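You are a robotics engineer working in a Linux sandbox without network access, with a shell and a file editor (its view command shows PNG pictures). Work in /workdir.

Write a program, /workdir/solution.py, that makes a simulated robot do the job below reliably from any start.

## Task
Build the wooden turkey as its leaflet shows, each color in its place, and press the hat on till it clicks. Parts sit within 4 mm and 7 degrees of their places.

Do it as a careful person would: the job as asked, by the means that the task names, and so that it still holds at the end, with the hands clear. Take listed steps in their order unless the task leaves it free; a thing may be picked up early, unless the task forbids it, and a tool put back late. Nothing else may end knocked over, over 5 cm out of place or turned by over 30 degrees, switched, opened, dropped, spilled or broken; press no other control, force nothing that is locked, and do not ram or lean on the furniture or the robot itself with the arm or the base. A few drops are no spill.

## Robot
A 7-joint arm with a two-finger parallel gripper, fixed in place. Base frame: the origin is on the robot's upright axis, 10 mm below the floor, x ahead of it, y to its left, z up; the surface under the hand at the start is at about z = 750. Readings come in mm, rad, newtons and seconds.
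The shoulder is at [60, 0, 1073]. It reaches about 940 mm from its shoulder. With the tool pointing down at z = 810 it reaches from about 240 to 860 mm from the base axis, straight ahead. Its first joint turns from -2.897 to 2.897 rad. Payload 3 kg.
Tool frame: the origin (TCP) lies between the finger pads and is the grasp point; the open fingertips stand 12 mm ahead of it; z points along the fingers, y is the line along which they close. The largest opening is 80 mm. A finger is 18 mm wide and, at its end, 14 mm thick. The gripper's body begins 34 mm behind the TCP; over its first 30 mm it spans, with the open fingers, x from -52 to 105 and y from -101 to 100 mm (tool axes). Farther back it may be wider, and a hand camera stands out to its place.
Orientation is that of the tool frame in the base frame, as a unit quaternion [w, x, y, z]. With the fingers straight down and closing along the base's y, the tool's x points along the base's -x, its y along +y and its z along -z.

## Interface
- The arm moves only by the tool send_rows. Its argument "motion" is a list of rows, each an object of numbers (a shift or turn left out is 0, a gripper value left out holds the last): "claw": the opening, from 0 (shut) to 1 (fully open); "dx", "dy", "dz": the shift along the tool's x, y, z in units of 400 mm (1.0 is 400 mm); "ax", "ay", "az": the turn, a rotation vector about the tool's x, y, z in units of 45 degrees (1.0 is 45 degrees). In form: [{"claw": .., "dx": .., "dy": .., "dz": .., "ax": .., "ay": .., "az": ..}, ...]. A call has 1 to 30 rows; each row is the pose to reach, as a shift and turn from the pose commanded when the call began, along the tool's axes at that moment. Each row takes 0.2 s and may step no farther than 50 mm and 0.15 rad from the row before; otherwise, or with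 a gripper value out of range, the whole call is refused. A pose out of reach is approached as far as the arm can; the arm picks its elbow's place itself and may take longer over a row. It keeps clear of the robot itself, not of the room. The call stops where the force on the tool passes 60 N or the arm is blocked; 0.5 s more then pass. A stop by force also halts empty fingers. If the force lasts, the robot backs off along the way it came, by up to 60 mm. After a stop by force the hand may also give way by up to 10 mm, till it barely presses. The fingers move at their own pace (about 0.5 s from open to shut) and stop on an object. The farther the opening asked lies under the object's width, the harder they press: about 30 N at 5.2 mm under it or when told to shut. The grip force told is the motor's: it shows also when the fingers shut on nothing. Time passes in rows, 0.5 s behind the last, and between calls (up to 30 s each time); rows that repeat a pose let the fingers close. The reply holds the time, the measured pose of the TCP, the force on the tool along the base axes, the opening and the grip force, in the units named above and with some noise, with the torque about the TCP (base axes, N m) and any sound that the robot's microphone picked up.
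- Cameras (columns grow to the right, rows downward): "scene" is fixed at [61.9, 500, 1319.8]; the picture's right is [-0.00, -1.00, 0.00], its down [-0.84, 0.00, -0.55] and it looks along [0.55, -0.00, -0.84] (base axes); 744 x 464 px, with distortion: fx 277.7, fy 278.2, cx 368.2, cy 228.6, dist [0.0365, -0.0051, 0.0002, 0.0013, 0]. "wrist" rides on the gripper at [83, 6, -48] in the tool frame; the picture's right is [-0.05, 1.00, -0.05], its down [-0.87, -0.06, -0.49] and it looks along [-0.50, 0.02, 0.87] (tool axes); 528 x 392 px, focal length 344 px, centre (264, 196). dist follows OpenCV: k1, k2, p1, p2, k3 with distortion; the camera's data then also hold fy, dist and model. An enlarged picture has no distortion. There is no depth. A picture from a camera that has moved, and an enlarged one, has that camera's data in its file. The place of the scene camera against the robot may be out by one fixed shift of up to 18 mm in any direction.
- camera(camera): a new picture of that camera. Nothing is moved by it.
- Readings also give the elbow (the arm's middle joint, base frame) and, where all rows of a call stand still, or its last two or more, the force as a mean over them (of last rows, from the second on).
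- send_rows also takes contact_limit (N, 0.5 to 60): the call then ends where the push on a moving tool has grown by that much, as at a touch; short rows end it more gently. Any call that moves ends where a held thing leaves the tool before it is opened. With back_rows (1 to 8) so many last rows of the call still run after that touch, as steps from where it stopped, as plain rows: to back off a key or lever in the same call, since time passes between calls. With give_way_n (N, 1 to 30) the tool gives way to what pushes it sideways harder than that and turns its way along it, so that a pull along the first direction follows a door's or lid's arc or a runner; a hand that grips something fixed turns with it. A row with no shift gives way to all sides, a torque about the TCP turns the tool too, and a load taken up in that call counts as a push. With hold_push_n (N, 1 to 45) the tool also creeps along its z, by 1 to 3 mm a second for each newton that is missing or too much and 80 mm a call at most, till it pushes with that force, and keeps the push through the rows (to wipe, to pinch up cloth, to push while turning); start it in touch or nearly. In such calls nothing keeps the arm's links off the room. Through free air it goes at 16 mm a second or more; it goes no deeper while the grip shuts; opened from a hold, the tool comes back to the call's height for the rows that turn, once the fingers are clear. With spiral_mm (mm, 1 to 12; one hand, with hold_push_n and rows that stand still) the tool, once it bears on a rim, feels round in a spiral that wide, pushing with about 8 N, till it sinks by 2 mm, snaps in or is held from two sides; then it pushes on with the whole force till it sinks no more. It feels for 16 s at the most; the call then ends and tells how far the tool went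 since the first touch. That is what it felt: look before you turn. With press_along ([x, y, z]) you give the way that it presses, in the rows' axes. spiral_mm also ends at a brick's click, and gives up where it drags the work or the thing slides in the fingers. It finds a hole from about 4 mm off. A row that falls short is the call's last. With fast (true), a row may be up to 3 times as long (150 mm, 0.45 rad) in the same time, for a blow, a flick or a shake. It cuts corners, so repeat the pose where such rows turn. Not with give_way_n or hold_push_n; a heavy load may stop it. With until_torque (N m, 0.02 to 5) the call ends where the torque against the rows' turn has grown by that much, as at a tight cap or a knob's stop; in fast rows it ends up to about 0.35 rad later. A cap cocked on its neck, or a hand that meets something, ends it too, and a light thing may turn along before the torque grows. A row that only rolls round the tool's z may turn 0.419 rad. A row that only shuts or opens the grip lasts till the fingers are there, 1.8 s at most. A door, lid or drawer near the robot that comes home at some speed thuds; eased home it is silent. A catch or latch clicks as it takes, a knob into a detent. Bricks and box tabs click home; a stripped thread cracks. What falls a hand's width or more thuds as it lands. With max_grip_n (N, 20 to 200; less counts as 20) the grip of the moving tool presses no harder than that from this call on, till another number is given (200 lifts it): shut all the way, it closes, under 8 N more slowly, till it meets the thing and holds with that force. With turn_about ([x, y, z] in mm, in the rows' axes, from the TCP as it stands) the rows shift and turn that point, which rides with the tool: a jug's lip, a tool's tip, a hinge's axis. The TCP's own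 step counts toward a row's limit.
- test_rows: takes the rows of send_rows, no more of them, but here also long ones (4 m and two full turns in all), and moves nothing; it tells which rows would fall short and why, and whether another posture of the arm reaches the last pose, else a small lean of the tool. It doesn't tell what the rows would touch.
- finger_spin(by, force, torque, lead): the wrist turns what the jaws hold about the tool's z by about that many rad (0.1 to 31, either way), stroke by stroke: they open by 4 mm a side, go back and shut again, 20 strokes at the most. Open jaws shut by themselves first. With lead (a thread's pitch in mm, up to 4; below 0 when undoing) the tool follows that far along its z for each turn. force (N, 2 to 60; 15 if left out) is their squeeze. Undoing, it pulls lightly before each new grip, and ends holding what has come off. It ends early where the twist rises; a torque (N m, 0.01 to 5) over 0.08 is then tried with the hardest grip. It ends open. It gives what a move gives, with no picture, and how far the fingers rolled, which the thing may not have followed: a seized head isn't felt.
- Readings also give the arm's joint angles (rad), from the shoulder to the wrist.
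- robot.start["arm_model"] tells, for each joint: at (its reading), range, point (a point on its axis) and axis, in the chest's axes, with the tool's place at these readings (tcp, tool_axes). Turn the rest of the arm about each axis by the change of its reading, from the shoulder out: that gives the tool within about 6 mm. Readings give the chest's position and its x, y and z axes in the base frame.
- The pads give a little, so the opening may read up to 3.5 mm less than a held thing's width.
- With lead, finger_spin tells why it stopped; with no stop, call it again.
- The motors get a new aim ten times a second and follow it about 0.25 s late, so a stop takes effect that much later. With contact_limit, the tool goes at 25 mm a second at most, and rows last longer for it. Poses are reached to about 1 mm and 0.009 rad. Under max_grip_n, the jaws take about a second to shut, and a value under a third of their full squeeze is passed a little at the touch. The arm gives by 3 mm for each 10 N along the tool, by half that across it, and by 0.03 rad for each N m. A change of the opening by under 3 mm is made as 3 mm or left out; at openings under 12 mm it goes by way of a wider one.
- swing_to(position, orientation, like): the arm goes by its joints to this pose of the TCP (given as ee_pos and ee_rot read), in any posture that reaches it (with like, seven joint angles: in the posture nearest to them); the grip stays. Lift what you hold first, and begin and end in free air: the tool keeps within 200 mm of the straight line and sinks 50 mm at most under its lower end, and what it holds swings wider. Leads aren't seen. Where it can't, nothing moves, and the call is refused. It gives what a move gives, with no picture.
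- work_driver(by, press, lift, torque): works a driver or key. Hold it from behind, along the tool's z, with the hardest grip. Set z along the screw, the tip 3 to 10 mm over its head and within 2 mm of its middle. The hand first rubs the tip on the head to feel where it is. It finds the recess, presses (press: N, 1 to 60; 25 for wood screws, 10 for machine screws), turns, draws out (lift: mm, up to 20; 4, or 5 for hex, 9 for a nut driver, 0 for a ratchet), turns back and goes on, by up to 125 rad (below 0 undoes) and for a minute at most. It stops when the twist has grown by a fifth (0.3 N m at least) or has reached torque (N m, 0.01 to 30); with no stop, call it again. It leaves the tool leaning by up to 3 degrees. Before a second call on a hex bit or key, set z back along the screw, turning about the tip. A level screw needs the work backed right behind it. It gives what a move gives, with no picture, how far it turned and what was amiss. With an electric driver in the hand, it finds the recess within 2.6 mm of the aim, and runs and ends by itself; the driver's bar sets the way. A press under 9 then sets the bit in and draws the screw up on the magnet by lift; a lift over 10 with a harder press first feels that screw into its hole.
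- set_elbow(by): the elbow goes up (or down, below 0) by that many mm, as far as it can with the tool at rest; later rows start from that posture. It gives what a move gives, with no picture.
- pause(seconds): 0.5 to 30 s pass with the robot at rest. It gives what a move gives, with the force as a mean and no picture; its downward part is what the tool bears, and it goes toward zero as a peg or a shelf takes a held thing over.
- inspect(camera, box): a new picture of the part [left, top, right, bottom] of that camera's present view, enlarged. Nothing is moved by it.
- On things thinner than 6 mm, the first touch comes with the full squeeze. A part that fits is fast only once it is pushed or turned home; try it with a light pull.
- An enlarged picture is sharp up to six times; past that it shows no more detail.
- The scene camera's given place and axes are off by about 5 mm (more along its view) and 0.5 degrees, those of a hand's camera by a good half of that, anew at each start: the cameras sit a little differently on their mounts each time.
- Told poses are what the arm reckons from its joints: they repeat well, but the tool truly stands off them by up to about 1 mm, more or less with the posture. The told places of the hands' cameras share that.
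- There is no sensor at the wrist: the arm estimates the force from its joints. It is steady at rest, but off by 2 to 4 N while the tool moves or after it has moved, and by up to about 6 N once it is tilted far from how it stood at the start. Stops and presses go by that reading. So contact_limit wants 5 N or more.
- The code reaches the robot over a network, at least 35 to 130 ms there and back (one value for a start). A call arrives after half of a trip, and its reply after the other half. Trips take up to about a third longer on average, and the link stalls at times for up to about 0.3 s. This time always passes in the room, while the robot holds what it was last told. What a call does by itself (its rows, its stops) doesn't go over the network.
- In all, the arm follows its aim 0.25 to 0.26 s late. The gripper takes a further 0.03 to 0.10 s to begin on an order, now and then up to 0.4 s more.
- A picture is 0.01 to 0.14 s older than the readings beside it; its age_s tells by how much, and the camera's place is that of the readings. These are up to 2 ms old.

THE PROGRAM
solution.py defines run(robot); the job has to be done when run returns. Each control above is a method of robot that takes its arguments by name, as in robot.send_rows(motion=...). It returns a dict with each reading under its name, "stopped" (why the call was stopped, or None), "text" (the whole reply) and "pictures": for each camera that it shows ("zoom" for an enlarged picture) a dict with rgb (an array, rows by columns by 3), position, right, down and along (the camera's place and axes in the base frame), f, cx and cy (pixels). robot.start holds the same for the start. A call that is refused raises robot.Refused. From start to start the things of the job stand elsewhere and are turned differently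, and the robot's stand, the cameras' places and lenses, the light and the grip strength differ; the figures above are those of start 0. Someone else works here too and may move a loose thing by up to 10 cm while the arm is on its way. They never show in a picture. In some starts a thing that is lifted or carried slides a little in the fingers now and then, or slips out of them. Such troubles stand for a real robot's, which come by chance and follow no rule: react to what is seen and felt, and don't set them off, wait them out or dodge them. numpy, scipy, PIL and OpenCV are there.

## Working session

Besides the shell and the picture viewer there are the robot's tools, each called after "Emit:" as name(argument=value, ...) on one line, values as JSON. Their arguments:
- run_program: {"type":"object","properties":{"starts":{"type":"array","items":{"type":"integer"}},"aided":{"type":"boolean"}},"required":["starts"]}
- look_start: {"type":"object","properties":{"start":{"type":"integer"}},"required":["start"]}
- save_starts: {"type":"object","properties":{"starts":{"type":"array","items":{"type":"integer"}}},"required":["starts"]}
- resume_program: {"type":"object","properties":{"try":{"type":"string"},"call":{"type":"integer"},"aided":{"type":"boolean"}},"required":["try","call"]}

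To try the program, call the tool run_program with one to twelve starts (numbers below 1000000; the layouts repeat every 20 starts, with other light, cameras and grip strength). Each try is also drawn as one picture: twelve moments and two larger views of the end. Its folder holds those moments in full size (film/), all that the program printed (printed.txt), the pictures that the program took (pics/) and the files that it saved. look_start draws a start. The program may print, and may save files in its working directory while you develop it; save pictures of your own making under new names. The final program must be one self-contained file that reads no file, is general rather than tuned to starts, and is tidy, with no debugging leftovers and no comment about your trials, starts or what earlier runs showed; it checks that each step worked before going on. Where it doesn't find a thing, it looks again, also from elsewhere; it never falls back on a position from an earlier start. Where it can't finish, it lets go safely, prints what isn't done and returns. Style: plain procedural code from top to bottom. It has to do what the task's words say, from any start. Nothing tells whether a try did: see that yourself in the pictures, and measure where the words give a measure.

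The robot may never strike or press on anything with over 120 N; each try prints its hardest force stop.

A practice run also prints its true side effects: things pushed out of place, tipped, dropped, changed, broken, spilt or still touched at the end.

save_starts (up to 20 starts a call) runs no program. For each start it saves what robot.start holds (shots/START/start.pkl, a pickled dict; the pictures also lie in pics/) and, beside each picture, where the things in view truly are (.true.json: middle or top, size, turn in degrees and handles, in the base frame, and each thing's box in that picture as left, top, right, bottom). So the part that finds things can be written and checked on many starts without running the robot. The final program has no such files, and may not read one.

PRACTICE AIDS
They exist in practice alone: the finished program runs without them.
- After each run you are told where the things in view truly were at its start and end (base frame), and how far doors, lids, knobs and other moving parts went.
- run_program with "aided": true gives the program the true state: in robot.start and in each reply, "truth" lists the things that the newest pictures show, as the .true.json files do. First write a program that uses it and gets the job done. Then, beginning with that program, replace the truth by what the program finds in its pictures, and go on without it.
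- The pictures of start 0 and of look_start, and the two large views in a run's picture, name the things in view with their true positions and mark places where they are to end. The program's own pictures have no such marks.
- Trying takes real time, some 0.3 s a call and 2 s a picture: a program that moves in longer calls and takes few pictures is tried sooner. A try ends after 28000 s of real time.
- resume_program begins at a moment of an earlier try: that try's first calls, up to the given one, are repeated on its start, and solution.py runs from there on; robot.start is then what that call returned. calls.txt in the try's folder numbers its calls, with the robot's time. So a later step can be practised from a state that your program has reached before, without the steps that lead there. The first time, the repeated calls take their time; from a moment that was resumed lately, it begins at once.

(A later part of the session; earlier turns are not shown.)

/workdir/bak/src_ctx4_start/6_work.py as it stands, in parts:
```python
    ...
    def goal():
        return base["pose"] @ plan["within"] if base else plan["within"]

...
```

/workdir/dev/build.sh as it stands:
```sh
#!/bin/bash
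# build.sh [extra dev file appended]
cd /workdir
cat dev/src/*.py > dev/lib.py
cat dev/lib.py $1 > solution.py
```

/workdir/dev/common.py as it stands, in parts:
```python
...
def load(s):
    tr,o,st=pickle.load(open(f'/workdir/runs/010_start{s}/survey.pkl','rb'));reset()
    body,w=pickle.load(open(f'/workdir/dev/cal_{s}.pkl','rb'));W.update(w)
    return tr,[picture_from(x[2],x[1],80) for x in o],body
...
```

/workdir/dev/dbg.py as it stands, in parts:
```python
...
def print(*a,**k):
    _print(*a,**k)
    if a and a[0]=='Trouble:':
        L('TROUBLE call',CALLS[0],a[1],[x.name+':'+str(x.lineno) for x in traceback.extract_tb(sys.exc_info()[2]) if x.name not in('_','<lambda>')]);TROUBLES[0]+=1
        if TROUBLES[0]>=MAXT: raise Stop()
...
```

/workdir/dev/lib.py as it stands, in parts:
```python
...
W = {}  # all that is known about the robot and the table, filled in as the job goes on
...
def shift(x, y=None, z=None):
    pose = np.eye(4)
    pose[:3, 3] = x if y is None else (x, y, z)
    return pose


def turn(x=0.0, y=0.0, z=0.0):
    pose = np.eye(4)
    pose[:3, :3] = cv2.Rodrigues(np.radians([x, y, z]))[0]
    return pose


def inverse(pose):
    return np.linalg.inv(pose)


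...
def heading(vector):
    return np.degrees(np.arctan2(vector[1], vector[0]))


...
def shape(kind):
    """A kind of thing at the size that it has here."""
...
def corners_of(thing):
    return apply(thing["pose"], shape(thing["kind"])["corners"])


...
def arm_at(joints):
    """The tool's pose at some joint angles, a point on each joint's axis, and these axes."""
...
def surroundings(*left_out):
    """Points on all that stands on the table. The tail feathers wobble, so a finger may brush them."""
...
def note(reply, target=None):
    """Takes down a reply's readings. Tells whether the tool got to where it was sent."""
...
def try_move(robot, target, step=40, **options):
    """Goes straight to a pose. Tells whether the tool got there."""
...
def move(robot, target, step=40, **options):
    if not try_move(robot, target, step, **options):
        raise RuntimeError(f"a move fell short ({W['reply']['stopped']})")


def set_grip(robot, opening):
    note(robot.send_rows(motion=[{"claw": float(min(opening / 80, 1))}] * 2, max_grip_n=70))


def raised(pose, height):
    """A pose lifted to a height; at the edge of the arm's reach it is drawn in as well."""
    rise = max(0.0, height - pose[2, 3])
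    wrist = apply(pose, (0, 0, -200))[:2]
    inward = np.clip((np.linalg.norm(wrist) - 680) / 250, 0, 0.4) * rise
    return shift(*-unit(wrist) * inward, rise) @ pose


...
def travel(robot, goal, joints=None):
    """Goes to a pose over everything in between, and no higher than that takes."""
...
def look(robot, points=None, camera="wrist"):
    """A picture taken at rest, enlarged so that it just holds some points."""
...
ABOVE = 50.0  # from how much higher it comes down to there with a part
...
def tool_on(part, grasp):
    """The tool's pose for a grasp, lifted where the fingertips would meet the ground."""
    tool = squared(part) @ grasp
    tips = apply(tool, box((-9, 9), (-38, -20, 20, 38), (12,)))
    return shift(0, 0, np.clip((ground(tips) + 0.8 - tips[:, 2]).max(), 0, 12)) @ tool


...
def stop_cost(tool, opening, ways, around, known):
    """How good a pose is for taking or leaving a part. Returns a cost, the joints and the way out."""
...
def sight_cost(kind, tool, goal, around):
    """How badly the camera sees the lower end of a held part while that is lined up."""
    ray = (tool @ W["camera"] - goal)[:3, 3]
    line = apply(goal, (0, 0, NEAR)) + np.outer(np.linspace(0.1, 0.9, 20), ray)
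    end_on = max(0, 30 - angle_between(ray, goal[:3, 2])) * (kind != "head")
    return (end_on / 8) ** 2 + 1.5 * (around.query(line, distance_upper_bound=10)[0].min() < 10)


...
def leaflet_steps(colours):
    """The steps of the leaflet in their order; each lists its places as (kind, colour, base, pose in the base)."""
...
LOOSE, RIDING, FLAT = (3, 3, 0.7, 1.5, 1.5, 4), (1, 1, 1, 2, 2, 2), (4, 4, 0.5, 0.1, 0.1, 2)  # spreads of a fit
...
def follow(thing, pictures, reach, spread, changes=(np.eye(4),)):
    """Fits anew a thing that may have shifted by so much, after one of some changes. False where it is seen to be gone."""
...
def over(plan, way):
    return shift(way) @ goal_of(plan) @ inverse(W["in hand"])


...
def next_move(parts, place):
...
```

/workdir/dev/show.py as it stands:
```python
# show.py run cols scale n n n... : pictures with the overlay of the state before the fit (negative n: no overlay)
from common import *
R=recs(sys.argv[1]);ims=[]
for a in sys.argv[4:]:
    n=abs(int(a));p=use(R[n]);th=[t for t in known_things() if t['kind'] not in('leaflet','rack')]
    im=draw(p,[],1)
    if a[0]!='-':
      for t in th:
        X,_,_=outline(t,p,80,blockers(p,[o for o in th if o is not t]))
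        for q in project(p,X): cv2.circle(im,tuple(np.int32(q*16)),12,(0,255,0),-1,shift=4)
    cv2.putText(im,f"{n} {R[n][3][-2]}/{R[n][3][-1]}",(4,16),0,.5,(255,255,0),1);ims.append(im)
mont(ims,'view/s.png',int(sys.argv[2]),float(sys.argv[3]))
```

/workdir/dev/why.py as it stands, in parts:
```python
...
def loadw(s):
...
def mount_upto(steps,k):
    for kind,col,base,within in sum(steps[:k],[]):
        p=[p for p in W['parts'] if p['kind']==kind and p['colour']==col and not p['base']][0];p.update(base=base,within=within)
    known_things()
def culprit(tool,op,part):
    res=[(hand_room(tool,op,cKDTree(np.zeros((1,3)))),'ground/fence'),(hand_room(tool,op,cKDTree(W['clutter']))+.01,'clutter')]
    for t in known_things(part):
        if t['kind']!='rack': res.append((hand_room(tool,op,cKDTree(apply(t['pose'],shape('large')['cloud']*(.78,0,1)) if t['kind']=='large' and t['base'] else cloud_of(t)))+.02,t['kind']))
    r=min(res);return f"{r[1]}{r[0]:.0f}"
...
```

Emit:
run_program(starts=[81,87,88,89,90,91])

```text
start 81: the program ran to its end; ended at 1313 s after 837 calls; force stops 0; side effects: none; picture: runs/027_start81/film.png
truly, at the start (base frame, mm): turkey body middle [559.0, 131.0, 788.0], turned -159.0 degrees; large red feather middle [410.0, 484.0, 809.0], turned -70.0 degrees; large orange feather middle [523.0, 479.0, 809.0], turned -70.0 degrees; large yellow feather middle [493.0, 560.0, 809.0], turned -70.0 degrees; large red feather middle [553.0, 398.0, 809.0], turned -70.0 degrees; large orange feather middle [440.0, 402.0, 809.0], turned -70.0 degrees; small green feather middle [626.0, 38.0, 790.0], turned 130.0 degrees; small cream feather middle [674.0, -63.0, 790.0], turned -62.0 degrees; small green feather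 middle [539.0, -216.0, 790.0], turned 134.0 degrees; small cream feather middle [270.0, 490.0, 790.0], turned 108.0 degrees; turkey wing middle [543.0, -75.0, 780.0], turned 131.0 degrees; turkey wing middle [721.0, -117.0, 780.0], turned -54.0 degrees; turkey head middle [584.0, -17.0, 760.0], turned -6.0 degrees; orange pumpkin middle [334.0, 320.0, 764.0], turned -102.0 degrees; white pumpkin middle [528.0, -135.0, 764.0], turned 147.0 degrees; turkey hat middle [445.0, -221.0, 759.0], turned 55.0 degrees
truly, at the end (base frame, mm): turkey body middle [559.0, 131.0, 788.0], turned -159.0 degrees; large red feather middle [533.0, 68.0, 870.0], turned 21.0 degrees; large orange feather middle [621.0, 101.0, 870.0], turned -159.0 degrees; large yellow feather middle [578.0, 82.0, 881.0], turned -159.0 degrees; large red feather middle [654.0, 114.0, 843.0], turned -159.0 degrees; large orange feather middle [500.0, 55.0, 843.0], turned 21.0 degrees; small green feather middle [549.0, 102.0, 859.0], turned 21.0 degrees; small cream feather middle [517.0, 90.0, 843.0], turned 21.0 degrees; small green feather middle [618.0, 129.0, 843.0], turned 21.0 degrees; small cream feather middle [586.0, 117.0, 859.0], turned 21.0 degrees; turkey wing middle [620.0, 164.0, 813.0], turned 21.0 degrees; turkey wing middle [492.0, 115.0, 813.0], turned -159.0 degrees; turkey head middle [554.0, 145.0, 866.0], turned -159.0 degrees; orange pumpkin middle [621.0, 206.0, 778.0], turned -91.0 degrees; white pumpkin middle [462.0, 144.0, 778.0], turned -44.0 degrees; turkey hat middle [556.0, 140.0, 919.0], turned -143.0 degrees
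royro gcgc ow 0.99
Trouble: the white pumpkin is not under the hand
The turkey is built.

start 87: the program ran to its end; ended at 1241 s after 787 calls; force stops 0; side effects: none; picture: runs/027_start87/film.png
truly, at the start (base frame, mm): turkey body middle [519.0, 178.0, 780.0], turned -144.0 degrees; large orange feather middle [391.0, 588.0, 801.0], turned -58.0 degrees; large red feather middle [328.0, 499.0, 801.0], turned -58.0 degrees; large yellow feather middle [435.0, 517.0, 801.0], turned -58.0 degrees; large red feather middle [480.0, 447.0, 801.0], turned -58.0 degrees; large orange feather middle [373.0, 428.0, 801.0], turned -58.0 degrees; small green feather middle [738.0, 35.0, 782.0], turned 119.0 degrees; small cream feather middle [714.0, 106.0, 782.0], turned -57.0 degrees; small cream feather middle [618.0, -157.0, 782.0], turned 112.0 degrees; small green feather middle [222.0, 467.0, 782.0], turned 122.0 degrees; turkey wing middle [804.0, -33.0, 772.0], turned 123.0 degrees; turkey wing middle [652.0, 17.0, 772.0], turned 123.0 degrees; turkey head middle [747.0, -56.0, 753.0], turned -98.0 degrees; white pumpkin middle [590.0, -36.0, 757.0], turned -12.0 degrees; orange pumpkin middle [304.0, 351.0, 757.0], turned 121.0 degrees; turkey hat middle [693.0, -151.0, 752.0], turned -163.0 degrees
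truly, at the end (base frame, mm): turkey body middle [550.0, 200.0, 780.0], turned -144.0 degrees; large orange feather middle [513.0, 114.0, 833.0], turned -144.0 degrees; large red feather middle [541.0, 134.0, 859.0], turned -144.0 degrees; large yellow feather middle [579.0, 158.0, 869.0], turned -144.0 degrees; large red feather middle [615.0, 187.0, 859.0], turned -144.0 degrees; large orange feather middle [643.0, 208.0, 833.0], turned -144.0 degrees; small green feather middle [521.0, 151.0, 833.0], turned -144.0 degrees; small cream feather middle [579.0, 193.0, 849.0], turned -144.0 degrees; small cream feather middle [547.0, 170.0, 849.0], turned 36.0 degrees; small green feather middle [606.0, 212.0, 833.0], turned -144.0 degrees; turkey wing middle [492.0, 168.0, 804.0], turned 36.0 degrees; turkey wing middle [599.0, 245.0, 804.0], turned 36.0 degrees; turkey head middle [543.0, 210.0, 855.0], turned -144.0 degrees; white pumpkin middle [591.0, 284.0, 770.0], turned 132.0 degrees; orange pumpkin middle [457.0, 188.0, 770.0], turned -132.0 degrees; turkey hat middle [545.0, 207.0, 906.0], turned -167.0 degrees
oryro gccg wo 0.952
The turkey is built.

start 88: the program ran to its end; ended at 1401 s after 963 calls; force stops 0; side effects: turkey orange on the floor; picture: runs/027_start88/film.png
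truly, at the start (base frame, mm): turkey body middle [405.0, 420.0, 791.0], turned 122.0 degrees; large orange feather middle [176.0, 544.0, 812.0], turned -41.0 degrees; large red feather middle [277.0, 595.0, 812.0], turned -41.0 degrees; large yellow feather middle [146.0, 709.0, 812.0], turned -41.0 degrees; large orange feather middle [211.0, 652.0, 812.0], turned -41.0 degrees; large red feather middle [109.0, 602.0, 812.0], turned -41.0 degrees; small green feather middle [543.0, 198.0, 793.0], turned 155.0 degrees; small green feather middle [13.0, 538.0, 793.0], turned -40.0 degrees; small cream feather middle [652.0, 275.0, 793.0], turned 146.0 degrees; small cream feather middle [580.0, 323.0, 793.0], turned 146.0 degrees; turkey wing middle [742.0, 211.0, 783.0], turned -20.0 degrees; turkey wing middle [597.0, 75.0, 783.0], turned 141.0 degrees; turkey head middle [602.0, 134.0, 762.0], turned 7.0 degrees; orange pumpkin middle [108.0, 442.0, 766.0], turned -41.0 degrees; white pumpkin middle [482.0, 148.0, 766.0], turned -29.0 degrees; turkey hat middle [563.0, 20.0, 761.0], turned -75.0 degrees
truly, at the end (base frame, mm): turkey body middle [405.0, 420.0, 791.0], turned 121.0 degrees; large orange feather middle [405.0, 323.0, 846.0], turned 121.0 degrees; large red feather middle [317.0, 465.0, 846.0], turned -59.0 degrees; large yellow feather middle [360.0, 392.0, 884.0], turned -59.0 degrees; large orange feather middle [337.0, 434.0, 873.0], turned -59.0 degrees; large red feather middle [386.0, 354.0, 873.0], turned 121.0 degrees; small green feather middle [395.0, 390.0, 862.0], turned -59.0 degrees; small green feather middle [413.0, 362.0, 846.0], turned -59.0 degrees; small cream feather middle [356.0, 454.0, 846.0], turned -59.0 degrees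; small cream feather middle [373.0, 425.0, 862.0], turned 121.0 degrees; turkey wing middle [376.0, 484.0, 816.0], turned -59.0 degrees; turkey wing middle [448.0, 366.0, 816.0], turned 121.0 degrees; turkey head middle [416.0, 427.0, 869.0], turned 122.0 degrees; orange pumpkin middle [-1223.0, 493.0, 15.0], turned 123.0 degrees; white pumpkin middle [482.0, 148.0, 766.0], turned -29.0 degrees; turkey hat middle [412.0, 425.0, 922.0], turned 48.0 degrees
oryor ggcc ow 0.995
Trouble: the orange pumpkin slipped out of the fingers
Trouble: no orange pumpkin was found
Trouble: no orange pumpkin was found
Trouble: no orange pumpkin was found

start 89: the program ran to its end; ended at 1179 s after 751 calls; force stops 0; side effects: none; picture: runs/027_start89/film.png
truly, at the start (base frame, mm): turkey body middle [439.0, -167.0, 788.0], turned 15.0 degrees; large orange feather middle [502.0, 80.0, 808.0], turned -83.0 degrees; large orange feather middle [599.0, 135.0, 808.0], turned -83.0 degrees; large yellow feather middle [589.0, 219.0, 808.0], turned -83.0 degrees; large red feather middle [492.0, 166.0, 808.0], turned -83.0 degrees; large red feather middle [609.0, 50.0, 808.0], turned -83.0 degrees; small green feather middle [579.0, -458.0, 789.0], turned 71.0 degrees; small cream feather middle [566.0, -348.0, 789.0], turned 66.0 degrees; small cream feather middle [325.0, -534.0, 789.0], turned 85.0 degrees; small green feather middle [541.0, -522.0, 789.0], turned 71.0 degrees; turkey wing middle [380.0, 183.0, 780.0], turned 97.0 degrees; turkey wing middle [484.0, -403.0, 780.0], turned 103.0 degrees; turkey head middle [323.0, -427.0, 760.0], turned 120.0 degrees; white pumpkin middle [369.0, 64.0, 764.0], turned -69.0 degrees; orange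 pumpkin middle [497.0, -498.0, 764.0], turned -29.0 degrees; turkey hat middle [462.0, -603.0, 751.0], turned 135.0 degrees
truly, at the end (base frame, mm): turkey body middle [438.0, -167.0, 788.0], turned 15.0 degrees; large orange feather middle [346.0, -141.0, 841.0], turned -165.0 degrees; large orange feather middle [380.0, -131.0, 869.0], turned 15.0 degrees; large yellow feather middle [424.0, -117.0, 879.0], turned -165.0 degrees; large red feather middle [469.0, -107.0, 869.0], turned -165.0 degrees; large red feather middle [504.0, -97.0, 841.0], turned -165.0 degrees; small green feather middle [483.0, -130.0, 842.0], turned 15.0 degrees; small cream feather middle [413.0, -150.0, 858.0], turned 15.0 degrees; small cream feather middle [451.0, -139.0, 858.0], turned -165.0 degrees; small green feather middle [380.0, -158.0, 842.0], turned -165.0 degrees; turkey wing middle [375.0, -194.0, 812.0], turned 15.0 degrees; turkey wing middle [505.0, -157.0, 812.0], turned -165.0 degrees; turkey head middle [442.0, -180.0, 864.0], turned 15.0 degrees; white pumpkin middle [369.0, -233.0, 777.0], turned -152.0 degrees; orange pumpkin middle [531.0, -189.0, 777.0], turned 153.0 degrees; turkey hat middle [441.0, -175.0, 917.0], turned 130.0 degrees
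ooyrr gccg wo 0.973
The turkey is built.

start 90: the program ran to its end; ended at 1598 s after 1026 calls; force stops 0; side effects: none; picture: runs/027_start90/film.png
truly, at the start (base frame, mm): turkey body middle [476.0, 524.0, 797.0], turned -75.0 degrees; large orange feather middle [242.0, 605.0, 818.0], turned -38.0 degrees; large red feather middle [339.0, 660.0, 818.0], turned -38.0 degrees; large yellow feather middle [205.0, 765.0, 818.0], turned -38.0 degrees; large orange feather middle [272.0, 713.0, 818.0], turned -38.0 degrees; large red feather middle [175.0, 659.0, 818.0], turned -38.0 degrees; small green feather middle [803.0, 322.0, 799.0], turned 161.0 degrees; small green feather middle [111.0, 593.0, 799.0], turned 137.0 degrees; small cream feather middle [644.0, 307.0, 799.0], turned 154.0 degrees; small cream feather middle [707.0, 158.0, 799.0], turned 154.0 degrees; turkey wing middle [705.0, 394.0, 789.0], turned 134.0 degrees; turkey wing middle [623.0, 415.0, 789.0], turned 164.0 degrees; turkey head middle [718.0, 330.0, 767.0], turned -82.0 degrees; orange pumpkin middle [573.0, 258.0, 773.0], turned -140.0 degrees; white pumpkin middle [196.0, 502.0, 773.0], turned 164.0 degrees; turkey hat middle [745.0, 106.0, 766.0], turned -79.0 degrees
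truly, at the end (base frame, mm): turkey body middle [476.0, 525.0, 797.0], turned -75.0 degrees; large orange feather middle [501.0, 617.0, 851.0], turned -75.0 degrees; large red feather middle [545.0, 459.0, 851.0], turned 105.0 degrees; large yellow feather middle [526.0, 539.0, 888.0], turned 105.0 degrees; large orange feather middle [536.0, 494.0, 878.0], turned 105.0 degrees; large red feather middle [512.0, 583.0, 878.0], turned -75.0 degrees; small green feather middle [494.0, 551.0, 867.0], turned 105.0 degrees; small green feather middle [484.0, 583.0, 852.0], turned -75.0 degrees; small cream feather middle [512.0, 480.0, 851.0], turned -75.0 degrees; small cream feather middle [504.0, 512.0, 867.0], turned 105.0 degrees; turkey wing middle [450.0, 588.0, 822.0], turned 105.0 degrees; turkey wing middle [485.0, 458.0, 822.0], turned -75.0 degrees; turkey head middle [461.0, 521.0, 874.0], turned -75.0 degrees; orange pumpkin middle [410.0, 594.0, 787.0], turned 28.0 degrees; white pumpkin middle [454.0, 432.0, 787.0], turned -37.0 degrees; turkey hat middle [464.0, 522.0, 926.0], turned 102.0 degrees
oryor ggcc ow 0.976
The turkey is built.

start 91: the program ran to its end; ended at 1453 s after 971 calls; force stops 0; side effects: none; picture: runs/027_start91/film.png
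truly, at the start (base frame, mm): turkey body middle [389.0, 383.0, 782.0], turned -86.0 degrees; large red feather middle [323.0, 655.0, 803.0], turned -41.0 degrees; large orange feather middle [259.0, 711.0, 803.0], turned -41.0 degrees; large yellow feather middle [224.0, 605.0, 803.0], turned -41.0 degrees; large red feather middle [159.0, 662.0, 803.0], turned -41.0 degrees; large orange feather middle [194.0, 767.0, 803.0], turned -41.0 degrees; small green feather middle [747.0, 248.0, 784.0], turned 136.0 degrees; small cream feather middle [649.0, 81.0, 784.0], turned -19.0 degrees; small green feather middle [584.0, 355.0, 784.0], turned 142.0 degrees; small cream feather middle [60.0, 575.0, 784.0], turned 125.0 degrees; turkey wing middle [683.0, 316.0, 774.0], turned 146.0 degrees; turkey wing middle [590.0, 255.0, 774.0], turned -34.0 degrees; turkey head middle [717.0, 239.0, 752.0], turned -169.0 degrees; orange pumpkin middle [160.0, 479.0, 758.0], turned -10.0 degrees; white pumpkin middle [533.0, 112.0, 758.0], turned -20.0 degrees; turkey hat middle [546.0, 215.0, 753.0], turned -5.0 degrees
truly, at the end (base frame, mm): turkey body middle [390.0, 383.0, 782.0], turned -86.0 degrees; large red feather middle [433.0, 469.0, 836.0], turned -86.0 degrees; large orange feather middle [446.0, 305.0, 836.0], turned 94.0 degrees; large yellow feather middle [442.0, 388.0, 873.0], turned -86.0 degrees; large red feather middle [444.0, 341.0, 863.0], turned 94.0 degrees; large orange feather middle [436.0, 433.0, 863.0], turned -86.0 degrees; small green feather middle [409.0, 439.0, 837.0], turned 94.0 degrees; small cream feather middle [412.0, 405.0, 852.0], turned -86.0 degrees; small green feather middle [415.0, 365.0, 852.0], turned 94.0 degrees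; small cream feather middle [417.0, 332.0, 837.0], turned -86.0 degrees; turkey wing middle [376.0, 450.0, 806.0], turned 94.0 degrees; turkey wing middle [386.0, 315.0, 806.0], turned -86.0 degrees; turkey head middle [376.0, 382.0, 859.0], turned -86.0 degrees; orange pumpkin middle [338.0, 463.0, 771.0], turned 92.0 degrees; white pumpkin middle [351.0, 296.0, 771.0], turned 132.0 degrees; turkey hat middle [381.0, 382.0, 911.0], turned 30.0 degrees
royro gcgc ow 0.977
Trouble: the black hat is not under the hand
Trouble: the white pumpkin slipped out of the fingers
The turkey is built.
```

```bash
cd /workdir; grep -n -m1 -B12 -A1 TROUBLE runs/027_start88/log.txt | cut -c1-200; echo ----; grep -n -B12 -A60 'TROUBLE.*slipped' runs/027_start91/log.txt | grep -v 'follow.*\(large\|small\|wing\|head\)' | cut -c1-170; grep -h 'FETCH.*pumpkin' runs/02[5-7]*/log.txt | cut -d' ' -f5- | awk '{print $4,$6,$8,$10}' | tr '\n' ';'
```

```text
315-[1092|100]   follow cream small [188, 189, 190, 191] [0.89, 0.88] [ 1.2  0.7  0.4  0.9 -3.5  0.4] 
316-[1092|100]   follow cream small [188, 189, 190, 191] [0.91, 0.91] [-0.4 -0.   0.3 -0.3  2.9  0.3] 
317-[1092|100]   follow brown head [188, 189, 190, 191] [0.86, 0.86] [-0.1  0.5 -0.9  0.1 -0.1  0.8] 
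318-[1092|100]   follow dark wing [188, 189, 190, 191] [0.79, 0.8] [-1.1  1.2 -0.7  1.  -1.2 -0.8] 
319-[1092|101]   follow dark wing [188, 189, 190, 191] [0.86, 0.85] [ 0.9  0.9 -0.6 -0.   1.6  0.8] 
320-[1092|101] ADV call 733
321-[1106|101] EXAMINE orange pumpkin 194 [0.94, 0.94, 0.94, 0.5, 0.68] [ 0.8 -1.5  0.9  0.6 -0.3 -4.8] at [107.9 440.9 766.8] lean 0.3
322-[1106|107] FETCH call 742 orange pumpkin cost 2.6 w 5.7 tilt 16 to peg
323-[1117|107]   follow orange pumpkin [195] [0.97, 0.97] [-0.1  0.6 -0.   0.8 -0.3 -0.1] 
324-[1120|107]   follow orange pumpkin [196] [0.96, 0.96] [-0.2  0.  -0.1  0.7 -0.1  0.8] 
325-[1129|107]   hold 197 [0.88, 0.88, 0.88, 0.63] [-0.2 -0.6  0.5 -0.8  0.2  0. ] w 5.1 
326-[1129|107] PUT call 755 orange pumpkin cost 2.6 to peg
327:[1132|107] TROUBLE call 757 the orange pumpkin slipped out of the fingers ['run:1879', 'build:1833', 'advance:1767', 'put:1680', 'travel:766', 'swing:737', 'note:680']
328-[1134|107]    mv None F [-0.4  0.6  0.7] None {'heard': 'thud, thud, thud, thud'}
----
347-[1226|117]   release F [-2.5 -1.  -0.9]
348-[1231|117] ADV call 819
349-[1244|118] EXAMINE white pumpkin 221 [0.86, 0.86, 0.86, 0.55, 0.67] [-0.1  0.2  0.2 -0.1 -0.5 -0.3] at [531.9 112.5 758. ] lean 0.0
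350-[1244|127] FETCH call 830 white pumpkin cost 3.3 w 5.3 tilt 16 to peg
351-[1259|127]   follow white pumpkin [222] [0.75, 0.75] [ 0.7 -0.2 -0.  -0.1 -0.7  0.3] 
352-[1262|127]   follow white pumpkin [223] [0.75, 0.74] [ 0.3  0.1  0.3  0.1 -0.8 -1. ] 
353-[1271|127]   hold 224 [0.86, 0.87, 0.86, 0.29] [-0.4  1.   0.   1.   0.6  0.1] w 4.8 
354-[1271|127] PUT call 843 white pumpkin cost 3.3 to peg
355-[1281|128]   hold 225 [0.9, 0.89, 0.9, 0.84] [ 0.2 -0.3  0.2 -0.2 -0.3  0.2] w 4.5 
356-[1281|128]   follow body [225] [0.76, 0.76] [-0.4 -0.1  0.1  0.   0.   0.1] 
357-[1287|128]   hold 226 [0.8, 0.85, 0.8, 0.73] [ 0.   0.4  0.1  0.4 -0.1  0.1] w 4.8 
358-[1287|128]   follow body [225, 226] [0.81, 0.81] [ 0.1 -0.   0.2  0.  -0.  -0.1] 
359:[1293|128] TROUBLE call 854 the white pumpkin slipped out of the fingers ['run:1879', 'build:1833', 'advance:1767', 'put:1688', 'set_in:1656', 'lower:1645', 'try_move
360-[1333|128]    mv [-0.2  1.3 -0.3] F [-0.5 -0.2 -0.6] None 
361-[1354|129] BODY 244 [0.79, 0.74, 0.49, 0.49] [ 0.2  0.  -0.   0.   0.  -0.1]
362-[1373|130]   follow body [245, 246, 247, 248] [0.78, 0.78] [ 0.   0.1  0.1 -0.  -0.   0. ] 
375-[1373|132]   follow orange pumpkin [245, 246, 247, 248] [0.94, 0.94] [-0.3  0.2  0.3  0.4 -0.  -0.1] 
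376-[1373|133] find pumpkin white 0.79 (array([350., 296., 772.]), 1)
377-[1373|135] PUSHBODY None
378-[1373|135] ADV call 924
379-[1393|136] EXAMINE white pumpkin 251 [0.82, 0.82, 0.82, 0.53, 0.62] [ 0.1  0.   0.3  0.1 -0.7  1.2] at [349.5 295.7 771.8] lean 0.4
380-[1393|139] FETCH call 933 white pumpkin cost 4.3 w 6.4 tilt 16 to peg
381-[1401|139]   follow white pumpkin [252] [0.86, 0.86] [-0.2 -0.5  0.1 -0.6  0.4 -0.6] 
382-[1404|139]   follow white pumpkin [253] [0.78, 0.78] [-0.2  0.2 -0.2 -0.2  0.1  0.2] 
383-[1413|139]   hold 254 [0.87, 0.89, 0.89, 0.38] [ 1.   0.   0.5  0.2 -1.1 -0.2] w 5.3 
384-[1413|139] PUT call 946 white pumpkin cost 4.3 to peg
385-[1418|140]   hold 255 [0.9, 0.91, 0.9, 0.55] [-0.4  0.7  0.2  0.8  0.2 -0. ] w 5.3 
386-[1418|140]   follow body [255] [0.75, 0.75] [-0.1 -0.3  0.   0.   0.   0.1] 
387-[1424|140]   hold 256 [0.86, 0.86, 0.86, 0.83] [ 0.  0.  0. -0. -0.  0.] w 5.3 
388-[1424|140]   follow body [255, 256] [0.8, 0.8] [ 0.  -0.   0.1  0.   0.  -0. ] 
389-[1431|140]    mv [-0.  -0.1  1.7] F [-1.6 -1.6  3. ] None 
390-[1431|140]   set_in True [ 0.2 -0.2  0.7] 
391-[1431|140]   release F [-1.6 -1.6  3. ]
392-[1453|140]   follow body [257, 258, 259, 260] [0.78, 0.78] [ 0.4  0.3 -0.1 -0.   0.   0.1] 
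405-[1453|143]   follow orange pumpkin [257, 258, 259, 260] [0.95, 0.94] [-0.2  0.2  0.3  0.5 -0.3 -0.1] 
406-[1453|143]   follow white pumpkin [257, 258, 259, 260] [0.87, 0.87] [-0.1 -0.3  0.4  0.1  0.8  0.4] 
407-[1453|143] END
2.7 6.4 16 peg;2.6 5.3 16 peg;3.4 5.7 16 peg;2.8 5.6 8 peg;2.6 5.8 16 peg;2.6 6.5 16 peg;2.6 6.5 16 peg;3.3 6.3 16 peg;2.7 6.2 8 peg;3.2 6.3 16 peg;2.8 5.9 16 peg;3.2 39.6 30 peg;3.2 6.0 16 peg;3.2 6.0 16 peg;3.1 6.5 16 peg;2.9 6.3 16 peg;2.6 5.7 16 peg;3.1 5.8 16 peg;2.6 6.1 16 peg;2.6 5.5 16 peg;2.6 6.1 16 peg;2.7 6.1 16 peg;3.3 5.3 16 peg;4.3 6.4 16 peg;
```

```bash
cd /workdir; grep -c MEASURE runs/02[5-7]*/log.txt | tr '\n' ' '; echo; grep -h -B1 'MEASURE' runs/027*/log.txt | grep MEAS| cut -c1-150; sed -n 752,760p runs/027_start88/calls.txt | cut -c1-260; sed -n 850,856p runs/027_start91/calls.txt | cut -c1-200; python dev/show.py 027_start88 2 0.8 196 197; cp view/s.png view/s1.png; python dev/show.py 027_start91 3 0.8 224 225 226; python - <<'E'
import cv2,numpy as np
a,b=cv2.imread('view/s1.png'),cv2.imread('view/s.png');c=np.zeros((a.shape[0],b.shape[1],3),np.uint8);c[:,:a.shape[1]]=a;cv2.imwrite('view/s.png',np.vstack([c,b]))
E
```

```text
runs/025_start60/log.txt:7 runs/025_start62/log.txt:1 runs/025_start64/log.txt:1 runs/025_start65/log.txt:1 runs/025_start66/log.txt:2 runs/025_start70/log.txt:0 runs/026_start60/log.txt:0 runs/026_start62/log.txt:1 runs/026_start64/log.txt:0 runs/026_start70/log.txt:0 runs/027_start81/log.txt:0 runs/027_start87/log.txt:1 runs/027_start88/log.txt:1 runs/027_start89/log.txt:1 runs/027_start90/log.txt:8 runs/027_start91/log.txt:2 
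[493|76] MEASURE 91 [0.75, 0.7, 0.74] [-0.1  0.1  1.3 -0.2 -4.  -1. ]  
[911|84] MEASURE 164 [0.92, 0.91, 0.85] [0.1 0.1 0.9 0.  0.9 0.1]  
[176|54] MEASURE 38 [0.87, 0.89, 0.85] [-1.   0.1  0.1  0.9  0.6 -1. ]  
[173|49] MEASURE 38 [0.79, 0.81, 0.82] [ 2.1  0.7  3.7 -1.9  1.2  0.2]  UNSURE
[193|51] MEASURE 43 [0.86, 0.83, 0.88] [-0.6 -0.6  1.1  0.3 -0.9  0.5]  UNSURE
[209|53] MEASURE 48 [0.89, 0.84, 0.88] [ 0.3 -0.2 -0.1  1.  -0.6  1.3]  
[230|59] MEASURE 53 [0.89, 0.85, 0.87] [ 0.4 -0.  -0.3  0.3 -0.9  0.3]  
[304|73] MEASURE 65 [0.86, 0.87, 0.84] [ 0.5  0.3  0.6 -0.2 -0.6 -0.3]  
[1000|134] MEASURE 179 [0.86, 0.79, 0.86] [-0.4 -0.3  0.  -0.3 -0.3  0.3]  
[1388|196] MEASURE 241 [0.92, 0.92, 0.93] [-0.9  0.   2.7 -0.2 -0.3  0. ]  UNSURE
[1407|200] MEASURE 246 [0.93, 0.94, 0.94] [ 0.1 -0.1  0.1  0.1  0.  -0.2]  
[151|30] MEASURE 38 [0.96, 0.96, 0.95] [ 1.4  0.4  8.   0.3 -2.5 -0. ]  
[459|45] MEASURE 92 [0.93, 0.92, 0.93] [-0.1 -0.3  1.4 -0.4 -0.7 -0.4]  
752 1126.8 s send_rows
753 1128.0 s send_rows
754 1129.0 s pause
755 1129.1 s inspect
756 1130.7 s send_rows
757 1132.2 s swing_to
758 1133.8 s pause
759 1134.7 s send_rows
760 1139.2 s swing_to
850 1285.5 s send_rows
851 1286.6 s pause
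852 1286.7 s inspect
853 1288.0 s send_rows
854 1292.6 s send_rows
855 1294.2 s pause
856 1295.3 s send_rows
```

View /workdir/view/s.png

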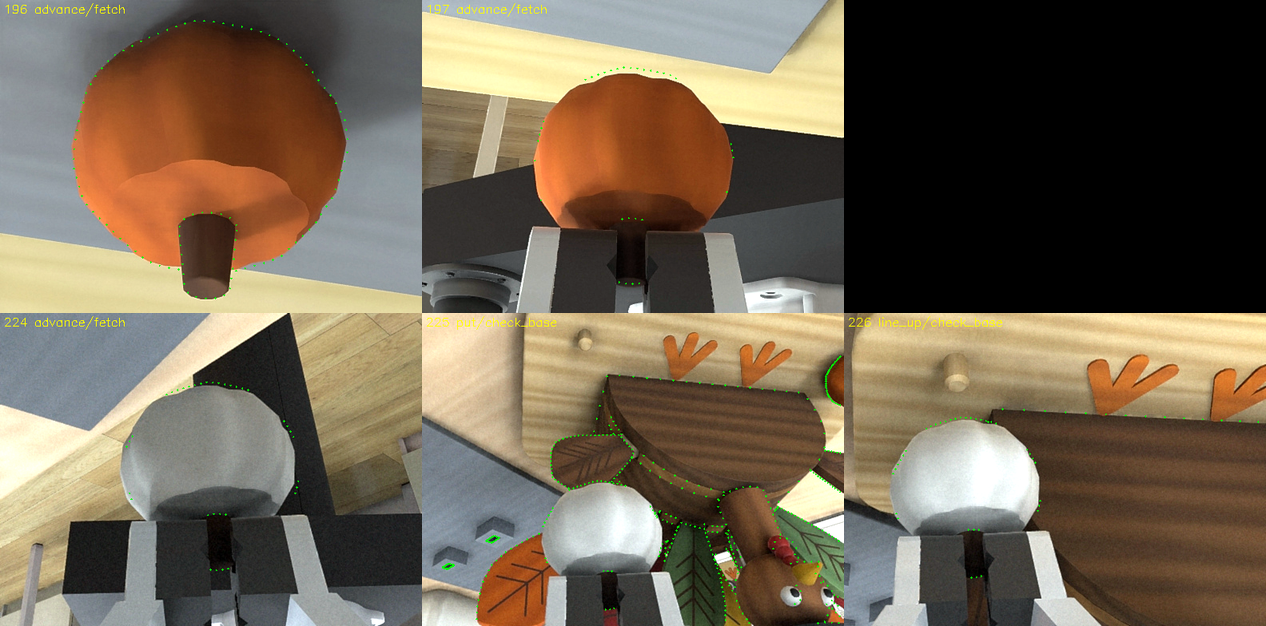

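```bash
cd /workdir; export OMP_NUM_THREADS=1 OPENBLAS_NUM_THREADS=1; cat > dev/x1.py <<'E'
from why import *
steps=loadw(sys.argv[1]);mount_upto(steps,5)
for place in steps[5]:
    part=[p for p in W['parts'] if p['kind']=='pumpkin' and p['colour']==place[1]][0];around=surroundings(part);goal=place[2]['pose']
    print(place[1],(inverse(W['body']['pose'])@goal)[:3,3]);out=[]
    for a in (-60,-45,-30,-15,0,15,30,45,60):
        row=[]
        for roll in range(0,360,20):
            tool=goal@turn(z=roll)@shift(0,0,13.5)@turn(y=a)@shift(0,0,4)@turn(y=180)
            c=stop_cost(tool,47.5,[np.array([0,0,60.]),np.array([0,0,32.])],around,{})[0]
            if c<np.inf: row.append(f"{roll}:{c:.1f}+{sight_cost('pumpkin',tool,goal,around):.1f}{culprit(tool,47.5,part)}")
        print(a,*row)
E
python dev/x1.py 027_start88;python dev/x1.py 027_start91
```

```text
orange [-85.6  -45.78  21.7 ]
-60
-45
-30 60:1.3+0.0wing5 80:1.2+0.0body5 100:2.4+0.0leaflet4
-15
0
15
30
45 220:2.6+4.8body3 240:2.1+4.8body3
60
white [ 85.6  -45.78  21.7 ]
-60
-45
-30
-15
0
15
30
45
60
orange [-84.05 -44.96  21.3 ]
-60
-45
-30 40:3.9+0.0wing3 60:2.6+0.0wing4 80:2.1+0.0body5 100:3.7+0.0body4
-15
0
15
30
45 220:2.1+5.2body4 240:2.3+5.2body3 260:2.7+5.2body3 280:3.2+5.2body3
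60 220:2.4+11.1body3 240:2.4+11.1ground/fence4 260:2.7+11.1ground/fence4 280:3.1+11.1body4
white [ 84.05 -44.96  21.3 ]
-60
-45
-30
-15
0
15
30
45 260:3.1+5.2body3 280:3.6+5.2body4
60 260:3.2+11.1body3 280:4.0+11.1ground/fence4
```

```bash
cd /workdir; cat dev/res.sh; cat > solution.py <<'E'
import numpy as np
def run(robot):
    def show(tag,r):
        t=robot.inspect(camera='wrist',box=[164,200,364,349]).get('truth') or []
        t=[x for x in t if 'white' in x['name']]
        print(tag,round(r['time'],1),r['gripper_width'],r['grasp_force'],r['wrist_force'],r['stopped'],t and (np.array(t[0]['centre'])-r['ee_pos']).round(1),t and t[0]['centre'],t and t[0]['tilt'])
    from scipy.spatial.transform import Rotation
    R=Rotation.from_quat(np.roll(robot.start['ee_rot'],-1)).as_matrix();d=R.T@[0,0,-1]/400
    show('s',robot.start)
    for k in range(7):
        r=robot.send_rows(motion=[dict(zip(('dx','dy','dz'),(d*(i+1)*4/3).tolist())) for i in range(3)],contact_limit=7);show(k,r)
E
```

```text
#!/bin/bash
cd /workdir; dev/build.sh dev/dbg.py; echo "RESUME=('$1',$2)" >> solution.py; [ -n "$3" ] && cat $3 >> solution.py; true
```

Emit:
resume_program(try="027_start91", call=853, aided=true)

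```text
start 91: the program ran to its end; ended at 1297 s after 15 calls; force stops 0; side effects: the hand isn't clear of turkey white; picture: runs/028_start91/film.png
truly, at the start (base frame, mm): turkey body middle [389.0, 383.0, 782.0], turned -86.0 degrees; large red feather middle [323.0, 655.0, 803.0], turned -41.0 degrees; large orange feather middle [259.0, 711.0, 803.0], turned -41.0 degrees; large yellow feather middle [224.0, 605.0, 803.0], turned -41.0 degrees; large red feather middle [159.0, 662.0, 803.0], turned -41.0 degrees; large orange feather middle [194.0, 767.0, 803.0], turned -41.0 degrees; small green feather middle [747.0, 248.0, 784.0], turned 136.0 degrees; small cream feather middle [649.0, 81.0, 784.0], turned -19.0 degrees; small green feather middle [584.0, 355.0, 784.0], turned 142.0 degrees; small cream feather middle [60.0, 575.0, 784.0], turned 125.0 degrees; turkey wing middle [683.0, 316.0, 774.0], turned 146.0 degrees; turkey wing middle [590.0, 255.0, 774.0], turned -34.0 degrees; turkey head middle [717.0, 239.0, 752.0], turned -169.0 degrees; orange pumpkin middle [160.0, 479.0, 758.0], turned -10.0 degrees; white pumpkin middle [533.0, 112.0, 758.0], turned -20.0 degrees; turkey hat middle [546.0, 215.0, 753.0], turned -5.0 degrees
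truly, at the end (base frame, mm): turkey body middle [390.0, 384.0, 782.0], turned -86.0 degrees; large red feather middle [434.0, 469.0, 836.0], turned -86.0 degrees; large orange feather middle [445.0, 305.0, 836.0], turned 94.0 degrees; large yellow feather middle [442.0, 388.0, 873.0], turned -86.0 degrees; large red feather middle [443.0, 341.0, 863.0], turned 94.0 degrees; large orange feather middle [436.0, 433.0, 863.0], turned -86.0 degrees; small green feather middle [409.0, 439.0, 837.0], turned 94.0 degrees; small cream feather middle [412.0, 405.0, 852.0], turned -86.0 degrees; small green feather middle [414.0, 365.0, 852.0], turned 94.0 degrees; small cream feather middle [417.0, 332.0, 837.0], turned -86.0 degrees; turkey wing middle [376.0, 450.0, 806.0], turned 94.0 degrees; turkey wing middle [386.0, 315.0, 806.0], turned -86.0 degrees; turkey head middle [376.0, 382.0, 859.0], turned -86.0 degrees; orange pumpkin middle [338.0, 464.0, 771.0], turned 92.0 degrees; white pumpkin middle [350.0, 296.0, 771.0], turned 163.0 degrees; turkey hat middle [381.0, 383.0, 911.0], turned 29.0 degrees
s 1288.0 4.8 49.4 [-2.1, -2.2, -0.6] None [  4.2   0.4 -23.6] [351.0, 296.0, 798.0] 2
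0 1289.4 4.8 48.9 [-1.9, -1.4, -1.4] None [  4.1   0.9 -23.5] [351.0, 297.0, 794.0] 1
1 1290.8 5.0 48.9 [-1.7, -0.5, -1.2] None [  3.8   0.8 -24.2] [351.0, 297.0, 789.0] 1
2 1292.0 5.0 49.3 [-1.6, -0.8, -0.7] None [  4.    1.  -23.5] [351.0, 297.0, 786.0] 1
3 1293.2 5.0 48.4 [-0.6, -0.7, -1.8] None [  4.1   0.9 -23.6] [351.0, 297.0, 782.0] 1
4 1294.5 5.0 48.9 [-1.2, -1.0, -2.2] stopped in row 3: the force on the tool changed by as much as was asked; the commanded pose now lies on the row's line, as far along as the tool got [  3.4   1.5 -23.5] [350.0, 297.0, 781.0] 1
5 1295.6 5.0 49.1 [0.0, -0.8, -0.7] stopped in row 2: the force on the tool changed by as much as was asked; the commanded pose now lies on the row's line, as far along as the tool got [  3.1   1.4 -23.3] [350.0, 297.0, 781.0] 2
6 1297.3 0.0 35.1 [-1.1, -0.6, -2.1] stopped in row 3: the held thing left the tool; the commanded pose is now the measured one [  3.2  -0.8 -32.1] [350.0, 296.0, 771.0] 0
```

```bash
cd /workdir; cat > /tmp/x.py <<'E'

def run(robot):
    W.clear();W.update(pickle.load(open('/workdir/runs/027_start91/w_819.pkl','rb')));[v.update(rgb=np.zeros(v['rgb'],np.uint8)) for v in W['lenses'].values()];W['reply']={};note(robot.pause(seconds=.5))
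    part=W['parts'][-1];s=W['scale']
    def tru():
        t=[x for x in robot.inspect(camera='wrist',box=[0,0,528,392])['truth'] if 'white' in x['name']][0];return t
    plan=next_move([part],leaflet_steps(W['ans'])[-1][1]);T=tool_on(part,plan['grasp']);set_grip(robot,14)
    travel(robot,T@shift(0,0,-60),plan['take'][0]);yaw=heading(T[:,1])-90
    for a,back,F in ((16,11,70),(16,11,20),(16,9,70),(16,9,20),(0,8.2,70),(0,8.2,20),(8,9.3,20),(0,10,20)):
        t=tru()
        if t['tilt']>5: print('fallen');break
        part['pose'][:2,3]=t['centre'][:2];follow(part,[look(robot,corners_of(part))],4,FLAT)
        T=shift(part['pose'][:3,3]+(0,0,31*s))@turn(z=yaw)@turn(y=a)@shift(0,0,back)@turn(y=180)
        move(robot,shift(0,0,15)@T);ok=try_move(robot,T,2,contact_limit=9);f0=W['force'][2];e=W['tool'][2,3]-T[2,3]
        note(robot.send_rows(motion=[{'claw':0.}]*2,max_grip_n=F));o=[W['opening']];g=W['reply']['grasp_force']
        try_move(robot,shift(0,0,4)@T,2);o.append(W['opening'])
        for ax in ('dx','dy'):
            d=(T[:3,:3].T@(turn(z=yaw)[:3,0 if ax=='dx' else 1])*12/400).tolist()
            note(robot.send_rows(motion=[dict(zip(('dx','dy','dz'),[v*k for v in d])) for k in (1,-1,1,-1,1,-1,0,0)],fast=True));o.append(W['opening'])
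        res=[]
        for push in (1,2,3):
            if W['opening']<1.5: break
            for d in ((0,0),(0,2),(0,-2),(0,0),(2,0),(-2,0),(0,0)):
                try_move(robot,shift(turn(z=yaw)[:3,:2]@d+(0,0,-push))@T,1);W['aim']=W['aim']
                if W['opening']<1.5: res.append(f'LOST{push}{d}');break
            else: res.append(f"{W['opening']}/{W['force'][2]:.0f}N")
        print(a,back,F,'|',ok,round(e,1),f0,g,o,*res)
        set_grip(robot,14);try_move(robot,shift(0,0,45)@T,5)
E
dev/build.sh dev/dbg.py; cat /tmp/x.py >> solution.py
```

```text
(no output)
```

Emit:
resume_program(try="027_start91", call=830, aided=true)

```text
start 91: the program ran to its end; ended at 1593 s after 259 calls; force stops 3, the hardest at 62 N; side effects: none; picture: runs/029_start91/film.png
truly, at the start (base frame, mm): turkey body middle [389.0, 383.0, 782.0], turned -86.0 degrees; large red feather middle [323.0, 655.0, 803.0], turned -41.0 degrees; large orange feather middle [259.0, 711.0, 803.0], turned -41.0 degrees; large yellow feather middle [224.0, 605.0, 803.0], turned -41.0 degrees; large red feather middle [159.0, 662.0, 803.0], turned -41.0 degrees; large orange feather middle [194.0, 767.0, 803.0], turned -41.0 degrees; small green feather middle [747.0, 248.0, 784.0], turned 136.0 degrees; small cream feather middle [649.0, 81.0, 784.0], turned -19.0 degrees; small green feather middle [584.0, 355.0, 784.0], turned 142.0 degrees; small cream feather middle [60.0, 575.0, 784.0], turned 125.0 degrees; turkey wing middle [683.0, 316.0, 774.0], turned 146.0 degrees; turkey wing middle [590.0, 255.0, 774.0], turned -34.0 degrees; turkey head middle [717.0, 239.0, 752.0], turned -169.0 degrees; orange pumpkin middle [160.0, 479.0, 758.0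], turned -10.0 degrees; white pumpkin middle [533.0, 112.0, 758.0], turned -20.0 degrees; turkey hat middle [546.0, 215.0, 753.0], turned -5.0 degrees
truly, at the end (base frame, mm): turkey body middle [390.0, 383.0, 782.0], turned -86.0 degrees; large red feather middle [433.0, 469.0, 836.0], turned -86.0 degrees; large orange feather middle [445.0, 305.0, 836.0], turned 94.0 degrees; large yellow feather middle [442.0, 387.0, 873.0], turned -86.0 degrees; large red feather middle [443.0, 341.0, 863.0], turned 94.0 degrees; large orange feather middle [436.0, 433.0, 863.0], turned -86.0 degrees; small green feather middle [409.0, 438.0, 837.0], turned 94.0 degrees; small cream feather middle [412.0, 405.0, 852.0], turned -86.0 degrees; small green feather middle [414.0, 365.0, 852.0], turned 94.0 degrees; small cream feather middle [417.0, 332.0, 837.0], turned -86.0 degrees; turkey wing middle [376.0, 450.0, 806.0], turned 94.0 degrees; turkey wing middle [386.0, 315.0, 806.0], turned -86.0 degrees; turkey head middle [376.0, 382.0, 859.0], turned -86.0 degrees; orange pumpkin middle [338.0, 463.0, 771.0], turned 92.0 degrees; white pumpkin middle [539.0, 115.0, 758.0], turned -23.0 degrees; turkey hat middle [381.0, 382.0, 911.0], turned 29.0 degrees
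16 11 70 | True 0.1 -1.2 48.7 [5.0, 5.0, 5.0, 5.0] 5.3/3N 5.3/5N 5.3/7N
16 11 20 | True 0.5 -1.2 21.2 [5.6, 5.6, 5.6, 5.6] 5.6/3N 5.6/4N 5.6/5N
16 9 70 | True 0.0 -2.1 48.7 [5.6, 5.6, 5.6, 5.6] 5.6/3N 5.6/4N 5.6/5N
16 9 20 | True 0.6 -1.4 17.3 [6.2, 6.2, 6.2, 6.2] 6.2/2N 6.2/3N 6.2/6N
0 8.2 70 | True 0.1 -2.5 49.4 [5.6, 5.6, 5.0, 5.0] 5.3/-0N 5.3/9N 5.3/25N
0 8.2 20 | True 0.4 -1.1 21.4 [6.2, 6.2, 6.2, 6.2] 6.2/3N 6.2/4N 6.2/5N
8 9.3 20 | True 0.2 -0.8 21.0 [5.9, 5.9, 5.9, 5.9] 5.9/4N 5.9/5N 5.9/6N
0 10 20 | True -0.6 -1.1 20.8 [5.9, 5.9, 5.9, 5.9] 5.9/-1N 5.9/2N 5.9/4N
```

```bash
cd /workdir; cat > /tmp/x.py <<'E'

def run(robot):
    W.clear();W.update(pickle.load(open('/workdir/runs/027_start88/w_755.pkl','rb')));[v.update(rgb=np.zeros(v['rgb'],np.uint8)) for v in W['lenses'].values()];W['reply']={};note(robot.start)
    part=W['held']
    def tru(tag):
        t=[x for x in robot.inspect(camera='wrist',box=[0,0,528,392])['truth'] if 'orange pumpkin' in x['name']]
        print(tag,round(W['reply']['time'],1),W['opening'],W['tool'][:3,3].round(),t and (np.array(t[0]['centre'])-W['tool'][:3,3]).round(1),t and t[0]['tilt'])
    plan=next_move([part],leaflet_steps(W['ans'])[-1][0]);joints,way=plan['leave']
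    global swing
    sw=swing
    def swing(robot,goal,j,h=3):
        j0=W['joints'];print(j0,j);tru('up')
        for k in range(1,6):
            b=j0+(j-j0)*k/5;sw(robot,arm_at(b)[0],b);tru(k)
    tru('s')
    try: travel(robot,raised(over(plan,way),over(plan,way)[2,3]+ABOVE),joints)
    except RuntimeError as e: print(e,W['reply']['time'],W['tool'][:3,3])
E
dev/build.sh dev/dbg.py; cat /tmp/x.py >> solution.py
```

```text
(no output)
```

Emit:
resume_program(try="027_start88", call=755, aided=true)

```text
start 88: the program crashed; ended at 1123 s after 2 calls; force stops 0; side effects: turkey orange is still touched; picture: runs/030_start88/film.png
truly, at the start (base frame, mm): turkey body middle [405.0, 420.0, 791.0], turned 122.0 degrees; large orange feather middle [176.0, 544.0, 812.0], turned -41.0 degrees; large red feather middle [277.0, 595.0, 812.0], turned -41.0 degrees; large yellow feather middle [146.0, 709.0, 812.0], turned -41.0 degrees; large orange feather middle [211.0, 652.0, 812.0], turned -41.0 degrees; large red feather middle [109.0, 602.0, 812.0], turned -41.0 degrees; small green feather middle [543.0, 198.0, 793.0], turned 155.0 degrees; small green feather middle [13.0, 538.0, 793.0], turned -40.0 degrees; small cream feather middle [652.0, 275.0, 793.0], turned 146.0 degrees; small cream feather middle [580.0, 323.0, 793.0], turned 146.0 degrees; turkey wing middle [742.0, 211.0, 783.0], turned -20.0 degrees; turkey wing middle [597.0, 75.0, 783.0], turned 141.0 degrees; turkey head middle [602.0, 134.0, 762.0], turned 7.0 degrees; orange pumpkin middle [108.0, 442.0, 766.0], turned -41.0 degrees; white pumpkin middle [482.0, 148.0, 766.0], turned -29.0 degrees; turkey hat middle [563.0, 20.0, 761.0], turned -75.0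 degrees
truly, at the end (base frame, mm): turkey body middle [405.0, 420.0, 791.0], turned 122.0 degrees; large orange feather middle [405.0, 323.0, 846.0], turned 122.0 degrees; large red feather middle [317.0, 465.0, 846.0], turned -58.0 degrees; large yellow feather middle [361.0, 393.0, 884.0], turned -58.0 degrees; large orange feather middle [335.0, 433.0, 873.0], turned -58.0 degrees; large red feather middle [386.0, 354.0, 873.0], turned 122.0 degrees; small green feather middle [395.0, 390.0, 862.0], turned -58.0 degrees; small green feather middle [413.0, 361.0, 846.0], turned -58.0 degrees; small cream feather middle [355.0, 454.0, 846.0], turned -58.0 degrees; small cream feather middle [373.0, 425.0, 862.0], turned 122.0 degrees; turkey wing middle [376.0, 484.0, 816.0], turned -58.0 degrees; turkey wing middle [448.0, 366.0, 816.0], turned 122.0 degrees; turkey head middle [772.0, 283.0, 754.0], turned -179.0 degrees; orange pumpkin middle [108.0, 442.0, 976.0], turned -41.0 degrees; white pumpkin middle [482.0, 148.0, 766.0], turned -29.0 degrees; turkey hat middle [414.0, 424.0, 855.0], turned 48.0 degrees
s 1121.1 5.3 [110. 444. 850.] [ -1.7  -2.1 -23.9] 2
[ 1.32 -0.06  0.1   2.29  0.11  1.18 -2.85] [ 0.62  0.26  0.04  1.89  0.15  1.22 -2.57]
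Traceback (most recent call last):
  File "solution.py", line 2022, in run
    try: travel(robot,raised(over(plan,way),over(plan,way)[2,3]+ABOVE),joints)
         ~~~~~~^^^^^^^^^^^^^^^^^^^^^^^^^^^^^^^^^^^^^^^^^^^^^^^^^^^^^^^^^^^^^^^
  File "solution.py", line 766, in travel
    swing(robot, over, last)
    ~~~~~^^^^^^^^^^^^^^^^^^^
  File "solution.py", line 2018, in swing
    j0=W['joints'];print(j0,j);tru('up')
                   ~~~~~^^^^^^
  File "solution.py", line 1979, in print
    if a and a[0]=='Trouble:':
             ^^^^^^^^^^^^^^^^
ValueError: The truth value of an array with more than one element is ambiguous. Use a.any() or a.all()
```

```bash
cd /workdir; sed -i "s/if a and a\[0\]=='Trouble:'/if a and isinstance(a[0],str) and a[0]=='Trouble:'/" dev/dbg.py; sed -i "s/for k in range(1,6):/for k in (5,):/" /tmp/x.py; cat >> /tmp/x.py <<'E'
    for k in range(3):
        try: note(robot.pause(seconds=4));tru('p')
        except RuntimeError as e: print(e)
E
dev/build.sh dev/dbg.py; cat /tmp/x.py >> solution.py
```

```text
(no output)
```

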